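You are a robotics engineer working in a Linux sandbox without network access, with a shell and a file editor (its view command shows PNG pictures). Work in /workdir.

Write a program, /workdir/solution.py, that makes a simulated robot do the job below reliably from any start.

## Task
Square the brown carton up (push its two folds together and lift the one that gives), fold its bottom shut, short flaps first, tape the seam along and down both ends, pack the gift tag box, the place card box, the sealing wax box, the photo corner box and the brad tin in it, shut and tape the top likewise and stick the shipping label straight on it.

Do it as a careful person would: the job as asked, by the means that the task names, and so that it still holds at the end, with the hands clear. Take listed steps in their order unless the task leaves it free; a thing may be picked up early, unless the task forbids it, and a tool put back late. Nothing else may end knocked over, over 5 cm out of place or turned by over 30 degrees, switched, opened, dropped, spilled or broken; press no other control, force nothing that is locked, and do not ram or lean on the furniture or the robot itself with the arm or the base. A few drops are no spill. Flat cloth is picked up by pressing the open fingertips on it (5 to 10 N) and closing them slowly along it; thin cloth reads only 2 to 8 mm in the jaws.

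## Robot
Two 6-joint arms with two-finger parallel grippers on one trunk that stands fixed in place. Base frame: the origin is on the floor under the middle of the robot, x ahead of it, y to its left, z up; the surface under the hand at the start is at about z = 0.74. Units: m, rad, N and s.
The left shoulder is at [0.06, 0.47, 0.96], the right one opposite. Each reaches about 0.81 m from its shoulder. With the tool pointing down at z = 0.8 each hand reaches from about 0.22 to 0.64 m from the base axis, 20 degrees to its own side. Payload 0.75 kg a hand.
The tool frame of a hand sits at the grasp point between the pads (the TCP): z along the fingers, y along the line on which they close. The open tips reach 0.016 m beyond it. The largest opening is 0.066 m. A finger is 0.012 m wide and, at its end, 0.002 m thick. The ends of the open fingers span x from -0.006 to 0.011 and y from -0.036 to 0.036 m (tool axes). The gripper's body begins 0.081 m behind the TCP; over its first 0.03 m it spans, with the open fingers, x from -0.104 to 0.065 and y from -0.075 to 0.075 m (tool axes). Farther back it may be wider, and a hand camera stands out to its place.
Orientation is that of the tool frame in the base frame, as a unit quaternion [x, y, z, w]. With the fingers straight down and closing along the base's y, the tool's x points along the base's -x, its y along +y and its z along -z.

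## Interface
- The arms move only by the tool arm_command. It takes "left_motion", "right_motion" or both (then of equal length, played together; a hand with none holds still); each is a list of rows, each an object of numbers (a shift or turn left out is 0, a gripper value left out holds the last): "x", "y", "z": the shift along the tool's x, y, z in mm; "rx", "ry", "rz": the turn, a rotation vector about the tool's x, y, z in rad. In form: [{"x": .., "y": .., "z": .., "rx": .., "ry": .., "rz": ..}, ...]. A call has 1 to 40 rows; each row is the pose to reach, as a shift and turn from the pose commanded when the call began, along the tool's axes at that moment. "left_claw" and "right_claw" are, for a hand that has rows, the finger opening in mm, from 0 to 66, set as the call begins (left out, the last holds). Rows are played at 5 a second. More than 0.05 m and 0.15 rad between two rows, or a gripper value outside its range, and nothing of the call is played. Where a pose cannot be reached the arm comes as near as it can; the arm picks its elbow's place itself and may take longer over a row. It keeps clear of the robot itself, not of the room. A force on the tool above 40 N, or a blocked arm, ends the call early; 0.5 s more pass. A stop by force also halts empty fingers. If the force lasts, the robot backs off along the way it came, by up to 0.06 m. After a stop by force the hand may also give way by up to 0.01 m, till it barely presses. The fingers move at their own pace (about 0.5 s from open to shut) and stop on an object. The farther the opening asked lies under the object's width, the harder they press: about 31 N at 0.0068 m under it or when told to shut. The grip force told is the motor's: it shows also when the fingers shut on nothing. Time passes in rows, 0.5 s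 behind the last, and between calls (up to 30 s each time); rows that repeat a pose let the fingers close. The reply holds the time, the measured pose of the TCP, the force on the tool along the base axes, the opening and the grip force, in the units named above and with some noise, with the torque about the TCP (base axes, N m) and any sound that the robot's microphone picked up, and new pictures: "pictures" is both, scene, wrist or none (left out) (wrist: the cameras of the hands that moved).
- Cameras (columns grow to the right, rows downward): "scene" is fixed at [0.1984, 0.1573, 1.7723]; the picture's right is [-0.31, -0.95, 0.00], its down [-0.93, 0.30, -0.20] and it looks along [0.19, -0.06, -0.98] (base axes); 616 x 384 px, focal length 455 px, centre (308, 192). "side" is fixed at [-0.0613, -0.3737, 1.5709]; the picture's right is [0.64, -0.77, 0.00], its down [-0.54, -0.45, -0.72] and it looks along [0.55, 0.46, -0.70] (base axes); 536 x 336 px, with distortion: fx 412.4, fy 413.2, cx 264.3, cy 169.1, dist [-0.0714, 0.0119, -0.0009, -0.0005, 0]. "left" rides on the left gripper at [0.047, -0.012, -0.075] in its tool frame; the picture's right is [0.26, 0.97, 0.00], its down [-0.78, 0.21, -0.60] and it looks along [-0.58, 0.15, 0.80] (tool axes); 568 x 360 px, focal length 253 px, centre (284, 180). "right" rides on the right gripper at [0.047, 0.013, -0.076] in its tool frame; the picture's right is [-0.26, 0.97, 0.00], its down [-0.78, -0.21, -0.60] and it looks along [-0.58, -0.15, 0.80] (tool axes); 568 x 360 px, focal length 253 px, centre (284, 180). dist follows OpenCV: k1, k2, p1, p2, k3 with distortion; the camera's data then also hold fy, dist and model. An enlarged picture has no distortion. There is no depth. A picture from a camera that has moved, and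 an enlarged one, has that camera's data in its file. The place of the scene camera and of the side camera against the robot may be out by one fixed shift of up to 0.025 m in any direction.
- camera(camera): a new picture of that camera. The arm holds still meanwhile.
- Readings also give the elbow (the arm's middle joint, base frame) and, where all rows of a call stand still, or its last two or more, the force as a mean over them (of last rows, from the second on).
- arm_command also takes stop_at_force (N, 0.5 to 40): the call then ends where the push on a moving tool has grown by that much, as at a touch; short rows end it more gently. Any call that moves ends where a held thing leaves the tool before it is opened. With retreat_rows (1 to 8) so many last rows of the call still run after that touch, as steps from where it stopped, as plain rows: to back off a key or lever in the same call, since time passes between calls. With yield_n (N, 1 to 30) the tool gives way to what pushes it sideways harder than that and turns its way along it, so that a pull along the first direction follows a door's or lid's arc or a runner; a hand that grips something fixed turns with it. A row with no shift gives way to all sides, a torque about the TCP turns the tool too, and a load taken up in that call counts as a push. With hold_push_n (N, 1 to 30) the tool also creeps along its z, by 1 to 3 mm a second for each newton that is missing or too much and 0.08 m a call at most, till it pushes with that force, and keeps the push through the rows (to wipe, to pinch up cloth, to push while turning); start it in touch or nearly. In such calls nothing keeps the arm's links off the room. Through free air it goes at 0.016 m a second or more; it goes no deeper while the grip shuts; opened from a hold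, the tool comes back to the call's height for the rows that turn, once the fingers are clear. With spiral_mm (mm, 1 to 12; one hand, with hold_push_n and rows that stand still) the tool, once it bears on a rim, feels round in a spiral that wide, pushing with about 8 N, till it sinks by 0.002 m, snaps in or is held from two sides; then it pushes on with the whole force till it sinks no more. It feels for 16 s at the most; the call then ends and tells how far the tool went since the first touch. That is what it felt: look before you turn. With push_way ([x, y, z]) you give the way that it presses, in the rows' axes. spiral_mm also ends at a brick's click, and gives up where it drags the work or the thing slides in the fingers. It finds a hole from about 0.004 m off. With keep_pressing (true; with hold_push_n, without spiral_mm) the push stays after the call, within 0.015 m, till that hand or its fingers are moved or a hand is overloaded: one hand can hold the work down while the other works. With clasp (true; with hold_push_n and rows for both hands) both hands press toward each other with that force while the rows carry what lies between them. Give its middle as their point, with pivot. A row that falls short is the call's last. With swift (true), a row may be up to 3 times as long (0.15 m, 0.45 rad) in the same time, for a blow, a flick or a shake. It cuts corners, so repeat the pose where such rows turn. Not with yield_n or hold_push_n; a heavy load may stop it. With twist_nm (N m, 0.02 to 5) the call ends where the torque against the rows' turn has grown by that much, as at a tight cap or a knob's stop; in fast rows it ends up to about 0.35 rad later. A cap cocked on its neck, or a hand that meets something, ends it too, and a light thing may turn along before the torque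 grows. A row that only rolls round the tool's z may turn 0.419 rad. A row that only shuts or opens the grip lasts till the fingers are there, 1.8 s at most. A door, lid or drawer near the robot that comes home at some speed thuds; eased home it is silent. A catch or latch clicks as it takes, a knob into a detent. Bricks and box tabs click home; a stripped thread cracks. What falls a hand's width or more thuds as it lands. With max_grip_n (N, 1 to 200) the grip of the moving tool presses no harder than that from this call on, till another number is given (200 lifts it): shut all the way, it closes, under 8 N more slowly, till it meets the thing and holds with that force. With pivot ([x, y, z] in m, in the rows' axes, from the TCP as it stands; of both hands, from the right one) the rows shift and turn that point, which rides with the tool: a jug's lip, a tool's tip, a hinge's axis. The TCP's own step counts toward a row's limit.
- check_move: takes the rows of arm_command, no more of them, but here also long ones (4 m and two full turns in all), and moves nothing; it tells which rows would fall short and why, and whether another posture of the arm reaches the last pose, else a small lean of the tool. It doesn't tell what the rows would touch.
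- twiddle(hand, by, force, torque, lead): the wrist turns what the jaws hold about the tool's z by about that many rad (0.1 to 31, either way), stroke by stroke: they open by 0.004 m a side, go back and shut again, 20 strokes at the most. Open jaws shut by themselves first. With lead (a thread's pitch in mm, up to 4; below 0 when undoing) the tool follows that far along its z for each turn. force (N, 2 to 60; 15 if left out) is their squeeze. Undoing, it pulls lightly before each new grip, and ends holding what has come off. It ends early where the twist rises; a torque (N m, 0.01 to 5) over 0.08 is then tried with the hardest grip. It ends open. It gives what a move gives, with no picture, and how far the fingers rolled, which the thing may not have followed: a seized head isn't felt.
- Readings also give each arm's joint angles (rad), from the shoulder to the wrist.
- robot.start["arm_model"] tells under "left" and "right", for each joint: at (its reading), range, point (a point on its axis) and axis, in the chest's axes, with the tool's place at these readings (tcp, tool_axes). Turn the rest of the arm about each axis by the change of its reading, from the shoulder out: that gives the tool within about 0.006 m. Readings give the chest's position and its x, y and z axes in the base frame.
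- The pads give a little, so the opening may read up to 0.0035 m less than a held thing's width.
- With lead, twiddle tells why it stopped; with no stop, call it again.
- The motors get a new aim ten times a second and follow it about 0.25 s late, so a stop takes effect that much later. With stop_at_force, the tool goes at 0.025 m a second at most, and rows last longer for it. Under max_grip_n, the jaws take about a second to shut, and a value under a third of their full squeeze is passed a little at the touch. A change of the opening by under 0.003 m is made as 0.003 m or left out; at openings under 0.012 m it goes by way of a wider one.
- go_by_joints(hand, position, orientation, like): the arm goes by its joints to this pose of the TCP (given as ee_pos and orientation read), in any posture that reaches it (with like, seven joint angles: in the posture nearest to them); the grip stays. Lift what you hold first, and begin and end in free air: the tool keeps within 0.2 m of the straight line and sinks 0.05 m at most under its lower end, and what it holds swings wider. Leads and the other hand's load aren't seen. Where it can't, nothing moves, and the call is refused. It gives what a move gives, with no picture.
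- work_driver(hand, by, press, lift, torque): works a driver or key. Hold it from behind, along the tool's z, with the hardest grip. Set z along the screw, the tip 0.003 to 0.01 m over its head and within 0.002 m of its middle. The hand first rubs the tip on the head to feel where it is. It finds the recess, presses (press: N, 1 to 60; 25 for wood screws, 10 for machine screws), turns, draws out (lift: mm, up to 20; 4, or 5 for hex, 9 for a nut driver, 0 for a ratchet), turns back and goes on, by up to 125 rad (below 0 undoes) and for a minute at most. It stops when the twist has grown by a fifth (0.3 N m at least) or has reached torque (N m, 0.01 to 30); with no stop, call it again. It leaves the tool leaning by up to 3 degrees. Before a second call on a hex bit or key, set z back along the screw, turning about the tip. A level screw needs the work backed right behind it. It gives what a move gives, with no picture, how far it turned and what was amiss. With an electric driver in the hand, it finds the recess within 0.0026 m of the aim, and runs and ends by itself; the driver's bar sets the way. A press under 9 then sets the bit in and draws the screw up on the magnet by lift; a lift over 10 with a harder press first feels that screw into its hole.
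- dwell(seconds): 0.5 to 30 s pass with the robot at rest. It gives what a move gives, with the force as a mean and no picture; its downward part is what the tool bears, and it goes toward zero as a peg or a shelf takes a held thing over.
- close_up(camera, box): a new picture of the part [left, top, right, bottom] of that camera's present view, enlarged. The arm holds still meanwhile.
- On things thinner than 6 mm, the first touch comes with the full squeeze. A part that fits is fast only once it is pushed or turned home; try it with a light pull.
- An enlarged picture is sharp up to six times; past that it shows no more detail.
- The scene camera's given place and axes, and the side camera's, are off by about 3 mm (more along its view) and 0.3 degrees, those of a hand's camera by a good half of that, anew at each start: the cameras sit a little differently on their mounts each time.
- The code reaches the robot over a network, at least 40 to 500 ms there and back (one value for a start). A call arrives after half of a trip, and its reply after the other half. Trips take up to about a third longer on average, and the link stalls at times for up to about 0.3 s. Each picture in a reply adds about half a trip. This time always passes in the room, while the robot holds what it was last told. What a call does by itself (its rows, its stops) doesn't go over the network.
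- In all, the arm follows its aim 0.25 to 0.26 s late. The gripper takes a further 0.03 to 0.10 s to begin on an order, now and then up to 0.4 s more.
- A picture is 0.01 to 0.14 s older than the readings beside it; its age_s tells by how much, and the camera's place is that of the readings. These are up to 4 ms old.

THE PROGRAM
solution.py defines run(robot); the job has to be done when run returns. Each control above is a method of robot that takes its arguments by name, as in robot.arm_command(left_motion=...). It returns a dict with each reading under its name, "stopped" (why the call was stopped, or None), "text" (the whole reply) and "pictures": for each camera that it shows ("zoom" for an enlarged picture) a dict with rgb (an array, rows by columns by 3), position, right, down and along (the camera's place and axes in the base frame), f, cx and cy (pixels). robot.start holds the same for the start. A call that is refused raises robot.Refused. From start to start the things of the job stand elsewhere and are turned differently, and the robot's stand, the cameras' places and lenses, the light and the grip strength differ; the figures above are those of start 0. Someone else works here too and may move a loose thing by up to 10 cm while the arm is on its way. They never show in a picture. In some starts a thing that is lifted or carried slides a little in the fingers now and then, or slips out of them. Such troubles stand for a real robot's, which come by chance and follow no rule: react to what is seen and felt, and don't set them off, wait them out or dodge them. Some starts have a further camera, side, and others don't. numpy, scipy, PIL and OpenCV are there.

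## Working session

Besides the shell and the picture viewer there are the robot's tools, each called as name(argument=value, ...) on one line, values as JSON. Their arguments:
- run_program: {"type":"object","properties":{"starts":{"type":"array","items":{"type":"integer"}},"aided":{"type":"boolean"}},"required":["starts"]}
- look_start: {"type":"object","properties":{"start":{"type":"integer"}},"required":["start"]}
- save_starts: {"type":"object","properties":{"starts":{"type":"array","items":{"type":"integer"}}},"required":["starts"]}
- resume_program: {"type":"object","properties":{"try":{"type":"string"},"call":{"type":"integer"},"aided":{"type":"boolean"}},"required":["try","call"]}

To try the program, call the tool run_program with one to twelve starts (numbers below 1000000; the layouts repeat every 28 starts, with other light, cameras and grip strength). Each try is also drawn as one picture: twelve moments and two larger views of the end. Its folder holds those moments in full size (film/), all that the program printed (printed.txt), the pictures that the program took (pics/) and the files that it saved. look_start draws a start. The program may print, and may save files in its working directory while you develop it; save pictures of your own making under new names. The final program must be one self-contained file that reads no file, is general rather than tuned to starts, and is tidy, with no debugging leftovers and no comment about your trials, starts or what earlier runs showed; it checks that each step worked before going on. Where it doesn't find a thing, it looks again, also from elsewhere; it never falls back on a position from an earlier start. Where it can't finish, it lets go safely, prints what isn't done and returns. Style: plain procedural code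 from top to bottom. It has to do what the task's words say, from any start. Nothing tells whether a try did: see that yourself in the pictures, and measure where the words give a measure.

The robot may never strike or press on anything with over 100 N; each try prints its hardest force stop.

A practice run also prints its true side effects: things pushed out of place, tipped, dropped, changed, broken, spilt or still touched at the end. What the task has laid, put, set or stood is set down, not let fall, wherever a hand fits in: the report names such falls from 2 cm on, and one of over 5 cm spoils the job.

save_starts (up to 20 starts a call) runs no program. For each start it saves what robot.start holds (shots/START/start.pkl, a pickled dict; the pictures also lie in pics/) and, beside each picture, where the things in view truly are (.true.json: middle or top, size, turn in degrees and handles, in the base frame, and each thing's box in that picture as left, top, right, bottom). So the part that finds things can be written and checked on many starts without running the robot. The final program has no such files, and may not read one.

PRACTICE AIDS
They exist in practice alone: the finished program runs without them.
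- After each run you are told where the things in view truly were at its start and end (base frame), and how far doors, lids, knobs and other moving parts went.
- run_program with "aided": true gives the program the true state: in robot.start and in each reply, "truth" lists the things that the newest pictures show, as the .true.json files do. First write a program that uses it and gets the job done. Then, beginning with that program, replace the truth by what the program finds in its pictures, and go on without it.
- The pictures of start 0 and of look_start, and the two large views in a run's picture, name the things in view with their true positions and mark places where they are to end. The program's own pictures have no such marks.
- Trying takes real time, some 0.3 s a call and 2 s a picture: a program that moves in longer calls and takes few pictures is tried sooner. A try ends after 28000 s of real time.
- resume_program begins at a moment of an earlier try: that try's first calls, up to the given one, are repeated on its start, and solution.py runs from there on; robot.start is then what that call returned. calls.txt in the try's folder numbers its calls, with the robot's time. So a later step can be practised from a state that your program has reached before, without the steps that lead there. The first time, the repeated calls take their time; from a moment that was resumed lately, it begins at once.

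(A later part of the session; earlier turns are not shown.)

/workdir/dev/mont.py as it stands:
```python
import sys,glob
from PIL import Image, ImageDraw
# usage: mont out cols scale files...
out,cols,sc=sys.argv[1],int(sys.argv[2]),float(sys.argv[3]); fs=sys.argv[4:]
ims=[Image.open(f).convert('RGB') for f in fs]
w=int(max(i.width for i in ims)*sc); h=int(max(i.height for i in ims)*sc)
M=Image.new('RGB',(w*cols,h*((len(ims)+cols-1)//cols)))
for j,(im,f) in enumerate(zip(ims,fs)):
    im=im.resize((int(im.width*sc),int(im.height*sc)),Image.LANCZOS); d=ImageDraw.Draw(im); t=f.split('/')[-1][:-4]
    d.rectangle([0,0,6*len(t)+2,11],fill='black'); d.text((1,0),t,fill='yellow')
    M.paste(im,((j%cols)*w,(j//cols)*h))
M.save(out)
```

resume_program(try="048_start5", call=116, aided=true)

```text
start 5: the program ran to its end; ended at 266 s after 39 calls; force stops 0; side effects: order tape gun is still touched; picture: runs/050_start5/film.png
truly, at the start (base frame, m): brown carton middle [0.43, 0.09, 0.742], turned -90.0 degrees; gift tag box middle [0.52, 0.39, 0.759], turned -93.0 degrees; brown carton inside top [0.388, 0.09, 0.818], turned -90.0 degrees; place card box middle [0.52, 0.3, 0.76], turned -87.0 degrees; sealing wax box middle [0.385, 0.39, 0.757], turned -87.0 degrees; photo corner box middle [0.41, 0.3, 0.758], turned -93.0 degrees; brad tin middle [0.33, 0.3, 0.756], turned -90.0 degrees; shipping label middle [0.414, -0.425, 0.815], turned -90.0 degrees; brown carton back bottom flap middle [0.344, -0.06, 0.751], turned to 0.0 degrees (shut 90.0, open 0.0); brown carton back wall middle [0.43, -0.06, 0.751], turned to 178.0 degrees (shut 90.0, open 0.0); order tray middle [0.435, 0.345, 0.745], turned -90.0 degrees; brown carton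 front bottom flap middle [0.344, 0.09, 0.742], turned to 0.0 degrees (shut 90.0, open 0.0); brown carton back top flap middle [0.517, -0.06, 0.751], turned to 0.0 degrees (shut 90.0, open 0.0); brown carton left bottom flap middle [0.348, 0.125, 0.748], turned to 0.0 degrees (shut 90.0, open 0.0); brown carton left wall middle [0.43, 0.125, 0.748], turned to 2.0 degrees (shut 90.0, open 0.0); blue tape gun middle [0.446, -0.265, 0.769], turned 0.0 degrees
truly, at the end (base frame, m): brown carton middle [0.385, -0.046, 0.864], turned -52.0 degrees; gift tag box middle [0.52, 0.39, 0.759], turned -93.0 degrees; brown carton inside top [0.446, 0.001, 0.906], turned -52.0 degrees; place card box middle [0.52, 0.3, 0.76], turned -87.0 degrees; sealing wax box middle [0.385, 0.39, 0.757], turned -87.0 degrees; photo corner box middle [0.41, 0.3, 0.758], turned -93.0 degrees; brad tin middle [0.33, 0.3, 0.756], turned -90.0 degrees; shipping label middle [0.414, -0.425, 0.815], turned -90.0 degrees; blue tape gun middle [0.352, 0.121, 1.088], turned 153.0 degrees; brown carton left bottom flap middle [0.401, 0.056, 0.905], turned to 95.5 degrees (shut 90.0, open 0.0); brown carton left wall middle [0.379, 0.087, 0.864], turned to 87.5 degrees (shut 90.0, open 0.0); brown carton front bottom flap middle [0.415, -0.023, 0.912], turned to 90.4 degrees (shut 90.0, open 0.0); brown carton back bottom flap middle [0.48, 0.02, 0.912], turned to 90.4 degrees (shut 90.0, open 0.0); brown carton left top flap middle [0.379, 0.087, 0.782], turned to -0.0 degrees (shut 90.0, open 0.0); brown carton back wall middle [0.51, 0.044, 0.864], turned to 92.5 degrees (shut 90.0, open 0.0); brown carton right bottom flap middle [0.494, -0.058, 0.906], turned to 94.0 degrees (shut 90.0, open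 0.0)
truly, parts that move: brown carton back bottom flap turns from 90 (shut) to 0 (open) degrees: 0 at the start, 0 to 90.4 on the way, 90.4 at the end; brown carton back wall turns from 90 (shut) to 0 (open) degrees: 178 at the start, 92.5 to 178 on the way, 92.5 at the end; brown carton front bottom flap turns from 90 (shut) to 0 (open) degrees: 0 at the start, 0 to 90.5 on the way, 90.4 at the end; brown carton back top flap turns from 90 (shut) to 0 (open) degrees: 0 at the start, 0 to 0 on the way, 0 at the end; brown carton left bottom flap turns from 90 (shut) to 0 (open) degrees: 0 at the start, 0 to 95.6 on the way, 95.5 at the end; brown carton left wall turns from 90 (shut) to 0 (open) degrees: 2 at the start, 2 to 87.5 on the way, 87.5 at the end; brown carton right bottom flap turns from 90 (shut) to 0 (open) degrees: 94.1 at the start, 94 to 94.1 on the way, 94 at the end; brown carton left top flap turns from 90 (shut) to 0 (open) degrees: -0 at the start, -0 to -0 on the way, -0 at the end
restored 218.2 218.2
near grip (31.3, -0.6) roller [-107.    0.   40.] lean 0 skew [ 0. -0.] [  2.4   2.1 -10.3] [0.4383 0.0091] 128.0
MARK above clock 225.7
0 grip (31.5, -0.2) roller [-100.    1.   13.] lean -1 skew [-0.  0.] [11.1  7.8 -1.3] [0.4383 0.0091] 128.0
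1.5 grip (31.6, 0.1) roller [-96.   1.  12.] lean -1 skew [-0.  0.] [ 2.3  3.  -5.4] [0.4383 0.0091] 128.0
3 grip (31.3, -0.2) roller [-92.  -1.  12.] lean 0 skew [-0. -0.] [-1.2 -2.6 -4.9] [0.4383 0.0091] 128.0
TEXT 232.5 ['heard: rip']
4.5 grip (31.8, -0.1) roller [-88.   0.  11.] lean 0 skew [0. 0.] [-3.7 -5.3 -4.3] [0.4383 0.0091] 128.0
TEXT 234.5 ['heard: rip']
6 grip (31.7, -0.2) roller [-84.  -0.  11.] lean 0 skew [0. 0.] [-6.3 -7.9 -2.9] [0.4383 0.0091] 128.0
8 grip (31.5, -0.5) roller [-80.   0.  11.] lean 1 skew [-0.  0.] [-8.6 -9.9  0.1] [0.4383 0.0091] 128.0
11 grip (31.0, -0.1) roller [-74.   0.  11.] lean 0 skew [-0. -0.] [-6.7 -8.6  4.5] [0.4383 0.0091] 128.0
TEXT 240.2 ['heard: rip']
free grip (30.7, 0.1) roller [-41.  -1.  12.] lean 0 skew [-0. -1.] [-5.6 -8.1  1. ] [0.4383 0.0091] 128.0
 {'L': 95.6, 'R': 94.1, 'B': 90.4, 'F': 90.4} wall [87.5] [0.378, -0.038, 0.864] -52.0 90 242.7
TEXT 247.8 ['heard: rip, rip, rip']
end grip (30.7, 0.3) roller [106.   1.  12.] lean -1 skew [-0. -1.] [ -3.6 -13.4  -0.3] [0.4373 0.0091] 128.0
 {'L': 95.5, 'B': 90.4, 'F': 90.4, 'R': 94.1} wall [87.5] [0.377, -0.038, 0.864] -52.0 90 247.8
MARK end clock 249.6
out grip (30.5, 0.3) roller [178.  -0.  21.] lean -1 skew [-0. -0.] [ -6.  -19.9 -11.7] [0.4383 0.0091] 128.0
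25 grip (31.4, 0.5) roller [171.   3. -13.] lean -1 skew [-0.  0.] [ 7.3 24.6 -0.9] [0.4383 0.0091] 128.0
45 grip (31.3, 0.3) roller [159.   4. -31.] lean -1 skew [-0.  0.] [ 7.7 22.7 -1.2] [0.4383 0.0091] 128.0
60 grip (31.4, 0.4) roller [153.   3. -33.] lean -2 skew [0. 1.] [ 6.5 20.7 -0.5] [0.4383 0.0081] 128.0
72 grip (30.9, -0.1) roller [143.   3. -33.] lean -2 skew [0. 1.] [ 5.8 21.1  0.9] [0.4453 0.0011] 128.0
TEXT 265.0 ['heard: snap']
away grip (30.6, 0.4) roller [196.   1.  34.] lean -1 skew [-1. -0.] [ -5.8 -29.6 -15.6] [0.4453 0.0011] 128.0
```

```bash
cd /workdir; grep dwell runs/050_start5/calls.txt | tail -2; python3 dev/mont.py tmp/m.png 4 0.56 $(ls runs/050_start5/s0*.png | tail -12)
```

```text
121 225.7 s dwell
141 249.6 s dwell
```

View /workdir/tmp/m.png

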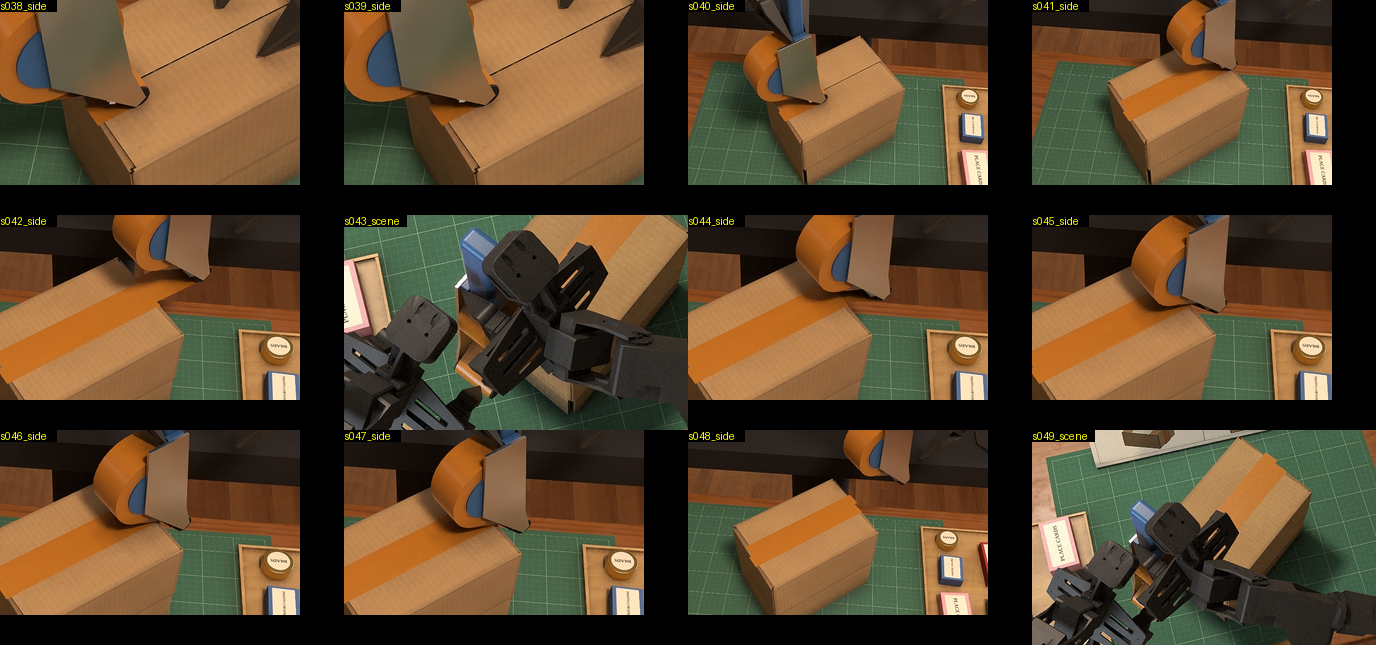

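```bash
cd /workdir; ls; cat dev/lib0.py
```

```text
__pycache__
dev
mk
pics
runs
shots
solution.py
start0
tmp
import numpy as np, json, pickle, os
import cv2
from scipy.spatial.transform import Rotation as Rot
np.set_printoptions(precision=4, suppress=True, linewidth=200)
S = {}
SIDE = {'left': 1, 'right': -1}
X, Y, Z = np.eye(3)
LIM = np.array([[-3.054, 3.054], [-1.815, 1.221], [0.035, 3.106], [-3.054, 3.054], [-1.832, 2.199], [-3.054, 3.054]])
R0 = np.array([[0, 0, 1.], [0, 1, 0], [-1, 0, 0]])
def rot(axis, a): return Rot.from_rotvec(np.asarray(axis, float) * a).as_matrix()
def unit(v): v = np.asarray(v, float); return v / np.linalg.norm(v)
def rotvec(R): return Rot.from_matrix(R).as_rotvec()
def frame(z, x):
    z = unit(z); x = unit(np.asarray(x, float) - z * (z @ x)); return np.c_[x, np.cross(z, x), z]
def pose(p, R):
    T = np.eye(4); T[:3, :3] = R; T[:3, 3] = p; return T
def inv(T): return pose(-T[:3, :3].T @ T[:3, 3], T[:3, :3].T)
def fk(hand, q):
    m = -SIDE[hand]
    A = rot(Z, m * q[0]); sh = np.array([0.06, 0.47 * SIDE[hand], 0.96])
    e = sh + A @ rot(Y, q[1] - 1.3748) @ X * 0.3058
    B = A @ rot(Y, q[1] + q[2] - np.pi / 2)
    w = e + B @ X * 0.3
    R = B @ rot(X, m * q[3]) @ rot(Y, q[4]) @ rot(X, m * q[5]) @ R0
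    return pose(w + R[:, 2] * 0.1998, R)
def ik(hand, T, flip=False):
    m = -SIDE[hand]
    d = T[:3, 3] - T[:3, 2] * 0.1998 - np.array([0.06, 0.47 * SIDE[hand], 0.96])
    yaw = np.arctan2(d[1], d[0]); r = np.linalg.norm(d); el = np.arctan2(d[2], np.hypot(d[0], d[1]))
    if r > 0.6057 or r < 0.02: return None
    a = np.arccos((0.3058 ** 2 + r * r - 0.09) / (2 * 0.3058 * r)); b = np.arccos((0.09 + r * r - 0.3058 ** 2) / (0.6 * r))
    q1 = 1.3748 - (el + a); q2 = np.pi / 2 - (el - b) - q1
    M = (rot(Z, yaw) @ rot(Y, q1 + q2 - np.pi / 2)).T @ T[:3, :3] @ R0.T
    s = -1 if flip else 1
    q4 = s * np.arccos(np.clip(M[0, 0], -1, 1))
    q3 = np.arctan2(s * M[1, 0], -s * M[2, 0]); q5 = np.arctan2(s * M[0, 1], s * M[0, 2])
    return np.array([m * yaw, q1, q2, m * q3, q4, m * q5])
def margin(q): return -9 if q is None else min((q - LIM[:, 0]).min(), (LIM[:, 1] - q).min())
def note(r):
    S['r'] = dict(S.get('r', {}), **r); return r
def joints(hand): return np.delete(np.array(S['r'][hand + '_joint angles']), 2)
def read(hand): return pose(S['r'][hand + '_ee_pos'], Rot.from_quat(S['r'][hand + '_orientation']).as_matrix())
def force(hand): return np.array(S['r'][hand + '_wrist_force'])
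def begin(robot):
    S['robot'] = robot; note(robot.start)
    S['cmd'] = {h: read(h) for h in SIDE}
def between(A, B, t):
    return pose(A[:3, 3] + t * (B[:3, 3] - A[:3, 3]), A[:3, :3] @ rot(rotvec(A[:3, :3].T @ B[:3, :3]), t))
def row(A, B):
    D = inv(A) @ B
    return dict(zip(('x', 'y', 'z', 'rx', 'ry', 'rz'), [float(v) for v in np.r_[D[:3, 3] * 1000, rotvec(D[:3, :3])]]))
def move(left=None, right=None, step=0.03, turn=0.12, hold=0, **opts):
    ways = {h: ([w] if isinstance(w, np.ndarray) else list(w)) for h, w in (('left', left), ('right', right)) if w is not None}
    n = max(len(w) for w in ways.values())
    ways = {h: [S['cmd'][h]] + w + [w[-1]] * (n - len(w)) for h, w in ways.items()}
    dense = {h: [] for h in ways}
    for i in range(n):
        k = 1
        for w in ways.values():
            D = inv(w[i]) @ w[i + 1]
            k = max(k, int(np.ceil(max(np.linalg.norm(D[:3, 3]) / step, np.linalg.norm(rotvec(D[:3, :3])) / turn) - 1e-6)))
        for h, w in ways.items():
            dense[h] += [between(w[i], w[i + 1], (j + 1) / k) for j in range(k)]
    for h in dense: dense[h] += [dense[h][-1]] * hold
    total = len(next(iter(dense.values())))
    for a in range(0, total, 40):
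        args = {h + '_motion': [row(S['cmd'][h], T) for T in d[a:a + 40]] for h, d in dense.items()}
        r = note(S['robot'].arm_command(**args, **opts))
        for h, d in dense.items(): S['cmd'][h] = read(h) if r['stopped'] else d[a:a + 40][-1]
        if r['stopped']:
            print('STOPPED', r['stopped']); break
    return r
def jump(hand, T, flip=False):
    q = ik(hand, T, flip)
    kw = {} if q is None else dict(like=[float(v) for v in np.insert(q, 2, 0)])
    r = note(S['robot'].go_by_joints(hand=hand, position=[float(v) for v in T[:3, 3]], orientation=[float(v) for v in Rot.from_matrix(T[:3, :3]).as_quat()], **kw))
    S['cmd'][hand] = T.copy()
    if r['stopped']: print('STOPPED', r['stopped']); S['cmd'][hand] = read(hand)
    return r
def project(pic, p):
    d = np.asarray(p, float) - pic['position']; z = d @ pic['along']
    return np.stack([pic['cx'] + pic['f'] * (d @ pic['right']) / z, pic['cy'] + pic['f'] * (d @ pic['down']) / z], -1)
def shot(cam): return note(S['robot'].camera(camera=cam))['pictures'][cam]
def zoom(cam, box): return note(S['robot'].close_up(camera=cam, box=[int(b) for b in box]))['pictures']['zoom']
def zoom_at(cam, p, half, pic):
    u = project(pic, p); H, W = pic['rgb'].shape[:2]
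    w = half * pic['f'] / ((np.asarray(p) - pic['position']) @ pic['along'])
    return zoom(cam, [max(0, u[0] - w * 1.6), max(0, u[1] - w), min(W, u[0] + w * 1.6), min(H, u[1] + w)])
CAM = {'left': pose([0.047, -0.012, -0.075], frame([-0.58, 0.15, 0.80], [0.26, 0.97, 0])), 'right': pose([0.047, 0.013, -0.076], frame([-0.58, -0.15, 0.80], [-0.26, 0.97, 0]))}
DOWN = frame(-Z, -X)
def report(tag, hand):
    D = inv(S['cmd'][hand]) @ read(hand)
    print(tag, hand, 'pos', read(hand)[:3, 3], 'err mm', np.round((read(hand)[:3, 3] - S['cmd'][hand][:3, 3]) * 1000, 1), 'deg', np.round(np.degrees(rotvec(D[:3, :3])), 1), 'F', force(hand), 'w', S['r'][hand + '_width'], 't', S['r']['clock'])
```

```bash
cd /workdir; cat dev/lib.py; cat solution.py; ls dev tmp | head -80
```

```text
import sys; sys.path.insert(0, '/workdir/dev')
from lib0 import *
import lib0
D2R = np.pi / 180
SAG = np.array([0, 1.2, 0.25, 0, 0, 0]) * D2R
FRIC = np.array([0.25, 0.95, 0.6, 0.4, 0.4, 0.3]) * D2R
KNOWN = {5: ([0.9,-0.2,0.4,-2.1,1.0,-2.6], [-0.4,0.3,-0.3,0.8,2.7,1.1]), 13: ([0.6,0.2,-0.4,-2,-0.3,-2.1], [-0.1,0.2,-0.7,0.9,0.2,3.4])}
def setup(robot, st=5):
    S['robot'] = robot; note(robot.start)
    S['dq'] = {'right': np.radians(KNOWN[st][0]), 'left': np.radians(KNOWN[st][1])}
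    S['cmd'] = {h: read(h) for h in SIDE}
    S['q'] = {h: joints(h) + S['dq'][h] for h in SIDE}
    S['play'] = {h: np.zeros(6) for h in SIDE}; S['bias'] = {h: np.zeros(6) for h in SIDE}
    S['pics'] = {c: dict(p) for c, p in robot.start['pictures'].items()}
    S['log'] = []; S['n'] = 0
def mark(name):
    note(S['robot'].dwell(seconds=0.5))
    pickle.dump({k: v for k, v in S.items() if k != 'robot'}, open(f'mark_{name}.pkl', 'wb'))
    print('MARK', name, 'clock', S['r']['clock'])
def restore(robot, run, name):
    S.update(pickle.load(open(f'/workdir/runs/{run}/mark_{name}.pkl', 'rb'))); S['robot'] = robot; S['log'] = []
    print('restored', S['r']['clock'], robot.start.get('clock')); note(robot.start)
def true(h): return fk(h, joints(h) + S['dq'][h])
def aim(h): return fk(h, S['q'][h])
def solve(h, T, near):
    best = None
    for flip in (False, True):
        q = ik(h, T, flip)
        if q is None: raise ValueError(f'out of reach {h} {T[:3,3]} {T[:3,2]}')
        for j in (3, 5): q[j] = near[j] + (q[j] - near[j] + np.pi) % (2 * np.pi) - np.pi
        if best is None or np.abs(q - near).sum() < np.abs(best - near).sum(): best = q
    return best
def command_for(h, q):
    S['play'][h] = np.clip(S['play'][h] + (q - S['q'][h]) / (0.25 * D2R), -1, 1); S['q'][h] = q
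    g = 0.3058 * np.cos(1.3748 - q[1])
    sag = np.array([-0.07, 0.8 + 3.0 * g, 0.45, 0.1, 0.05, -0.25]) * D2R
    fric = np.array([0.16, 0.94 + 1.55 * g, 0.48, 0.25, 0.3, 0.22]) * D2R
    return fk(h, q - S['dq'][h] - sag + fric * S['play'][h] + S['bias'][h])
def play(qs, hold=0, **opts):
    qs = {h: list(v) + [v[-1]] * hold for h, v in qs.items()}
    total = len(next(iter(qs.values())))
    for h, v in qs.items():
        m = min(margin(q - S['dq'][h]) for q in v)
        if m < -0.02: raise ValueError(f'LIMIT {h} {m} {min(v, key=margin)}')
    rows = {h: [S['cmd'][h]] for h in qs}
    for i in range(total):
        new = {h: command_for(h, v[i]) for h, v in qs.items()}
        Ds = [inv(rows[h][-1]) @ new[h] for h in qs]
        k = int(max(max(np.linalg.norm(D[:3, 3]) / 0.048, np.linalg.norm(rotvec(D[:3, :3])) / 0.145) for D in Ds)) + 1
        for h in qs: last = rows[h][-1]; rows[h] += [between(last, new[h], (j + 1) / k) for j in range(k)]
    for a in range(1, len(rows[h]), 40):
        Ts = {h: v[a:a + 40] for h, v in rows.items()}
        r = note(S['robot'].arm_command(**{h + '_motion': [row(S['cmd'][h], T) for T in v] for h, v in Ts.items()}, **opts))
        for h in Ts: S['cmd'][h] = Ts[h][-1]
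        extra = [l for l in r['text'].split('\n') if not l.startswith(('stops so far', 'stopped in', 'clock', 'left_', 'right_', 'chest', 'left joints', 'right joints'))]
        if extra: print('TEXT', r['clock'], extra)
        if r['stopped']:
            print('STOPPED', r['stopped'])
            for h in Ts: S['q'][h] = joints(h) + S['dq'][h]; S['play'][h] *= 0; S['cmd'][h] = command_for(h, S['q'][h])
            break
    return r
def go(left=None, right=None, step=0.03, turn=0.10, **opts):
    ways = {h: ([w] if isinstance(w, np.ndarray) else list(w)) for h, w in (('left', left), ('right', right)) if w is not None}
    n = max(len(w) for w in ways.values())
    ways = {h: [aim(h)] + w + [w[-1]] * (n - len(w)) for h, w in ways.items()}
    qs = {h: [S['q'][h]] for h in ways}
    for i in range(n):
        k = 1
        for w in ways.values():
            D = inv(w[i]) @ w[i + 1]
            k = max(k, int(np.ceil(max(np.linalg.norm(D[:3, 3]) / step, np.linalg.norm(rotvec(D[:3, :3])) / turn) - 1e-6)))
        for h, w in ways.items():
            for j in range(k): qs[h].append(solve(h, between(w[i], w[i + 1], (j + 1) / k), qs[h][-1]))
    for h, v in qs.items():
        d = np.abs(np.diff(v, axis=0)).max()
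        if d > 0.4: print('JOINT JUMP', h, d)
    return play({h: v[1:] for h, v in qs.items()}, **opts)
def best_q(h, T):
    c = [q for q in (ik(h, T, False), ik(h, T, True)) if q is not None]
    if not c: raise ValueError(f'out of reach {h} {T[:3,3]} {T[:3,2]}')
    return min(c, key=lambda q: abs(q[3]) + 100 * (margin(q) < 0))
def swing(left=None, right=None, step=0.03, turn=0.10, **opts):
    ends = {h: (best_q(h, T) if T.ndim == 2 else T) for h, T in (('left', left), ('right', right)) if T is not None}
    n = 1
    while True:
        qs = {h: [S['q'][h] + (q - S['q'][h]) * i / n for i in range(n + 1)] for h, q in ends.items()}
        Ds = [inv(fk(h, a)) @ fk(h, b) for h, v in qs.items() for a, b in zip(v, v[1:])]
        k = max(max(np.linalg.norm(D[:3, 3]) / step, np.linalg.norm(rotvec(D[:3, :3])) / turn) for D in Ds)
        k = max(k, max(np.abs(v[1] - v[0]).max() for v in qs.values()) / 0.2)
        if k <= 1: break
        n = max(n + 1, int(n * k))
    return play({h: v[1:] for h, v in qs.items()}, **opts)
def hop(h, T):
    q = best_q(h, T) if T.ndim == 2 else T
    C = command_for(h, q)
    r = note(S['robot'].go_by_joints(hand=h, position=[float(v) for v in C[:3, 3]], orientation=[float(v) for v in Rot.from_matrix(C[:3, :3]).as_quat()], like=[float(v) for v in np.insert(q, 2, 0)]))
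    S['cmd'][h] = C
    if r['stopped']: print('STOPPED', r['stopped'])
def settle(*hands, n=2, tol=0.0015):
    for _ in range(n):
        bad = [h for h in hands if np.linalg.norm((true(h) - aim(h))[:3, 3]) > tol]
        if not bad: return
        for h in bad:
            e = S['q'][h] - joints(h) - S['dq'][h]; big = np.abs(e) > 0.1 * D2R
            same = big & (e * S['play'][h] > 0)
            S['bias'][h] = S['bias'][h] + np.where(big, e, 0)
            S['play'][h] = np.where(big, np.sign(e), S['play'][h])
        play({h: [S['q'][h]] for h in bad})
def claw(hold=2, **w):
    opts = {k: w.pop(k) for k in ('max_grip_n',) if k in w}
    return play({h: [S['q'][h]] for h in w}, hold=hold, **{h + '_claw': v for h, v in w.items()}, **opts)
def rep(tag, *hands):
    for h in hands or SIDE:
        T = true(h)
        print(tag, h[0], np.round(T[:3, 3], 3), 'err', np.round((T - aim(h))[:3, 3] * 1000, 1), np.round(np.degrees(rotvec(T[:3, :3] @ aim(h)[:3, :3].T)), 1), 'F', force(h), 'w', S['r'][h + '_width'], 't', S['r']['clock'])
def tool(az, tilt, roll=0):
    "tool leaning by tilt from straight down toward azimuth az; roll 0: closing level, camera on the low side"
    return rot(Z, az * D2R) @ rot(Y, -tilt * D2R) @ DOWN @ rot(Z, roll * D2R)
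def tip(p, R, ahead=0.016): return pose(np.asarray(p, float) - R[:, 2] * ahead, R)
def snap(p, half=0.16, cams=('side',), tag=''):
    for c in cams:
        z = zoom_at(c, p, half, S['pics'][c]) if c in ('side', 'scene') else shot(c)
        from PIL import Image
        S['n'] += 1; Image.fromarray(z['rgb']).save(f"s{S['n']:03d}_{tag}{c}.png")
    return z
def things(): return {t['name']: t for t in S['r'].get('truth') or []}
def hinges(tag=''):
    d = things(); o = {}
    for n, t in d.items():
        if 'now' in t: o[''.join(w[0] for w in n.split()[2:4]).upper() if 'flap' in n else n.split()[2] + 'W'] = t['now']
        if n == 'brown carton': o['c'] = (t['centre'], t['yaw'], t['tilt'])
    print('HINGES', tag, o)
def finish(): pickle.dump(S['log'], open('moves.pkl', 'wb'))
PARK = {'left': pose([0.25, 0.6, 1.1], DOWN), 'right': pose([0.25, -0.55, 1.1], DOWN)}
def brick(x, y, z, step=0.015):
    g = np.stack(np.meshgrid(*[np.linspace(a, b, max(2, int(np.ceil((b - a) / step)) + 1)) for a, b in (x, y, z)]), -1).reshape(-1, 3)
    return g[(np.isin(g[:, 0], x) | np.isin(g[:, 1], y) | np.isin(g[:, 2], z))]
def hull(h, w=0.0):
    pts = [brick((-0.022, 0.022), (-0.075, 0.075), (-0.1, -0.072)), brick((0.036, 0.062), (-0.012 * SIDE[h] - 0.018, -0.012 * SIDE[h] + 0.018), (-0.09, -0.066)),
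           brick((-0.122, -0.065), (-0.022, 0.022), (-0.135, -0.1)), brick((-0.07, 0.036), (-0.03, 0.03), (-0.15, -0.1)), brick((-0.035, 0.035), (-0.035, 0.035), (-0.23, -0.15))]
    for z in (0.0, -0.015, -0.03, -0.046, -0.06):
        t = min(1, (0.016 - z) / 0.062)
        pts.append([[x, s * (w / 2 + y), z] for x in (-0.004 - 0.023 * t, 0.008 + 0.019 * t) for y in (0, 0.002 + 0.023 * t) for s in (-1, 1)])
    return np.vstack(pts)
def body(h, T, w=0.0): return hull(h, w) @ T[:3, :3].T + T[:3, 3]
def clasp_pose(h, c, a, v, phi, gap, off=(0, 0)):
    "c tube centre, a long axis (to the left), v bottom->top axis; phi lean toward v; gap: distance off the wall"
    s = SIDE[h]; u = np.cross(v, a); p = phi * D2R
    R = frame(-s * a * np.cos(p) + v * np.sin(p), v * np.cos(p) + s * a * np.sin(p))
    corner = np.array([0.002 - 0.006 * np.clip(phi / 8, -1, 1), 0, 0.015])
    return pose(c + s * (0.1135 + gap) * a + off[0] * u + off[1] * v - R @ corner, R)
def flaps(tag='', end='bottom'):
    d = things(); c = d.get('brown carton', {})
    print(tag, {n.split()[2][0].upper(): t['now'] for n, t in d.items() if n.endswith(end + ' flap')}, 'wall', [t['now'] for n, t in d.items() if n.endswith(('left wall', 'right wall'))][:1], c.get('centre'), c.get('yaw'), c.get('tilt'), S['r']['clock'])
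def azv(a): return np.array([np.cos(a * D2R), np.sin(a * D2R), 0])
def shift(T, d): return pose(T[:3, 3] + np.asarray(d, float), T[:3, :3])
def pair(f, args, **k):
    w = [f(*a) if isinstance(a, tuple) else f(a) for a in args]
    return go(**{h: [v[h] for v in w] for h in w[0]}, **k)
def carton():
    d = things(); t = d['brown carton']; n = azv(t['yaw'] + 90)
    return np.array(t['centre']) + 0.0765 * n, t['yaw'] + 180
ROLLER = np.array([-0.194, -0.033, -0.010])
def gun_pose(p, th, lean):
    "tool pose with the roller's centre at p, travelling toward azimuth th, the handle leaning forward by lean"
    R = frame(azv(th - 90), Z * np.cos(lean * D2R) + azv(th) * np.sin(lean * D2R))
    return pose(np.asarray(p) - R @ S.get('roller', ROLLER), R)
def gunrep(tag):
    t = things().get('blue tape gun'); T = true('right')
    if t: print(tag, 'gun centre in tool', np.round(T[:3, :3].T @ (np.array(t['centre']) - T[:3, 3]) * 1000, 1), 'handle', np.round(T[:3, :3].T @ (np.array(t['handles'][0]) - T[:3, 3]) * 1000, 1), 'F', force('right'), 'w', S['r']['right_width'], S['r']['right_grip_force'])
    for n, t in things().items():
        if 'tape' in n and n != 'blue tape gun': print(n, {k: v for k, v in t.items() if k not in ('name', 'box')})
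def gun_in_hand():
    t = things()['blue tape gun']; T = inv(true('right'))
    c, h = [T[:3, :3] @ np.array(p) + T[:3, 3] for p in (t['centre'], t['handles'][0])]
    u = unit((h - c) * [1, 0, 1]); R = np.c_[u, Y, np.cross(u, Y)]
    S['gun'] = pose(h - 0.235 * u - 0.033 * Y, R)
    return np.round(S['gun'][:3, 3] * 1000), round(np.degrees(np.arctan2(-u[2], u[0])), 1), np.round((c - h)[1] * 1000, 1)
def gun_pose(p, th, lean):
    return pose(p, frame(azv(th - 90), Z * np.cos(lean * D2R) + azv(th) * np.sin(lean * D2R))) @ inv(S['gun'])
def gun_in_hand():
    t = things()['blue tape gun']; T = inv(true('right'))
    c, h = [T[:3, :3] @ np.array(p) + T[:3, 3] for p in (t['centre'], t['handles'][0])]
    v = unit(h - c); psi = np.arcsin(v[1]) + np.arctan2(17, 94); pitch = np.arctan2(-v[2], v[0])
    if S.get('flip'): psi = -np.arcsin(v[1]) + np.arctan2(17, 94); pitch = np.arctan2(-v[2], -v[0])
    R = (rot(Z, np.pi) if S.get('flip') else np.eye(3)) @ rot(Y, pitch) @ rot(Z, psi)
    S['gun'] = pose(h - R @ [0.235, 0.033, 0], R)
    return np.round(S['gun'][:3, 3] * 1000), round(float(np.degrees(pitch)), 1), round(float(np.degrees(psi)), 1)
STIFF = np.array([140, 160, 300, 30, 150, 20.])
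def jac(h, q, p):
    f = lambda v: fk(h, v) @ np.r_[p, 1]
    return np.array([(f(q + 1e-5 * e) - f(q))[:3] / 1e-5 for e in np.eye(6)]).T
def command_for(h, q):
    S['play'][h] = np.clip(S['play'][h] + (q - S['q'][h]) / (0.25 * D2R), -1, 1); S['q'][h] = q
    g = 0.3058 * np.cos(1.3748 - q[1])
    sag = np.array([-0.07, 0.8 + 3.0 * g, 0.45, 0.1, 0.05, -0.25]) * D2R
    fric = np.array([0.16, 0.94 + 1.55 * g, 0.48, 0.25, 0.3, 0.22]) * D2R
    extra = sum((jac(h, q, p).T @ F / STIFF for (hh, _), (p, F) in S.setdefault('push', {}).items() if hh == h), np.zeros(6))
    return fk(h, q - S['dq'][h] - sag + fric * S['play'][h] + S['bias'][h] + extra)
def push(h, F, p=(0, 0, 0.016), key=0): S.setdefault('push', {})[h, key] = (np.array(p, float), np.array(F, float))
def sync(*hands):
    for h in hands or SIDE: S['bias'][h] = np.zeros(6); hop(h, S['q'][h])
def gun_grip(delta=20, u=0.176, t=0.026):
    d = delta * D2R
    return inv(tip([u, 0.033, t], frame([-np.sin(d), 0, np.cos(d)], [-1, 0, 0])))
def roller(): return S['gun'][:3, 3]
def gunlook(tag, c, th, cam=None, half=0.12, update=False, cams=('side',)):
    snap(c if cam is None else cam, half, cams); old = S['gun']; g = gun_in_hand(); W = true('right') @ S['gun']; a = azv(th); n = azv(th - 90)
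    print(tag, 'grip', g[1:], 'roller', np.round([(W[:3, 3] - c) @ v * 1000 for v in (a, n, Z)]), 'lean', round(np.degrees(np.arctan2(W[:3, 0] @ a, W[2, 0]))), 'skew', np.round(np.degrees([W[:3, 2] @ a, W[2, 2]])), force('right'), carton()[0][:2], carton()[1])
    if not update: S['gun'] = old
import sys; sys.path.insert(0, '/workdir/dev')
from lib import *
def run(robot):
    restore(robot, '048_start5', 'held')
    c, th = carton(); c[2] = 0.9135; a = azv(th); c -= 0.003 * a; cam = c - 0.06 * a
    G = lambda s, z, lean: gun_pose(c + s * a + z * Z, th, lean)
    hold = lambda s, z: tip(c + s * a + z * Z, tool(th + 180, 40, 0))
    go(right=G(-0.17, 0.04, -20)); S['bias']['right'] *= 0; go(right=G(-0.105, 0.04, 0)); gunlook('near', c, th, cam, update=True)
    go(right=G(-0.105, 0.022, 0), step=0.005); settle('right')
    mark('above')
    for i, f in enumerate((0, 1.5, 3, 4.5, 6, 8, 11)):
        push('right', -f * Z, roller()); go(right=G(-0.105 + 0.006 * i, 0.0125, 0), step=0.003); gunlook(f, c, th, cam, 0.08)
    push('right', -8 * Z, roller()); go(right=G(-0.04, 0.0125, 0), step=0.008)
    push('left', 0 * Z); go(left=[hold(0.04, 0.02), hold(0.2, 0.1)]); gunlook('free', c, th, c, 0.17); flaps()
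    go(right=G(0.105, 0.0125, 0), step=0.008); gunlook('end', c, th, c, 0.17); flaps()
    mark('end')
    push('right', 0 * Z); go(right=G(0.175, 0.0125, 0), step=0.008); gunlook('out', c, th, c + 0.1 * a, 0.12, cams=('side', 'scene'))
    for b in (25, 45, 60, 72):
        go(right=G(0.1135 + 0.062 * np.cos(b * D2R), 0.0125 - 0.062 * np.sin(b * D2R), 0), step=0.005); gunlook(b, c, th, c + 0.1 * a, 0.12)
    go(right=G(0.2, 0.03, 0), step=0.01); gunlook('away', c, th, c + 0.05 * a, 0.17, cams=('side', 'scene'))
    finish()
dev:
__pycache__
e1.py
e2.py
grid.py
lib.py
lib0.py
mont.py
vis.py

tmp:
005_start13.fit
005_start5.fit
a.png
b.png
hull.pkl
m.png
m0.png
m12.png
m18.png
m6.png
t1.py
t2.py
t3.py
t4.py
t5.py
t6.py
t7.py
tab.py
z0.png
z5.png
```

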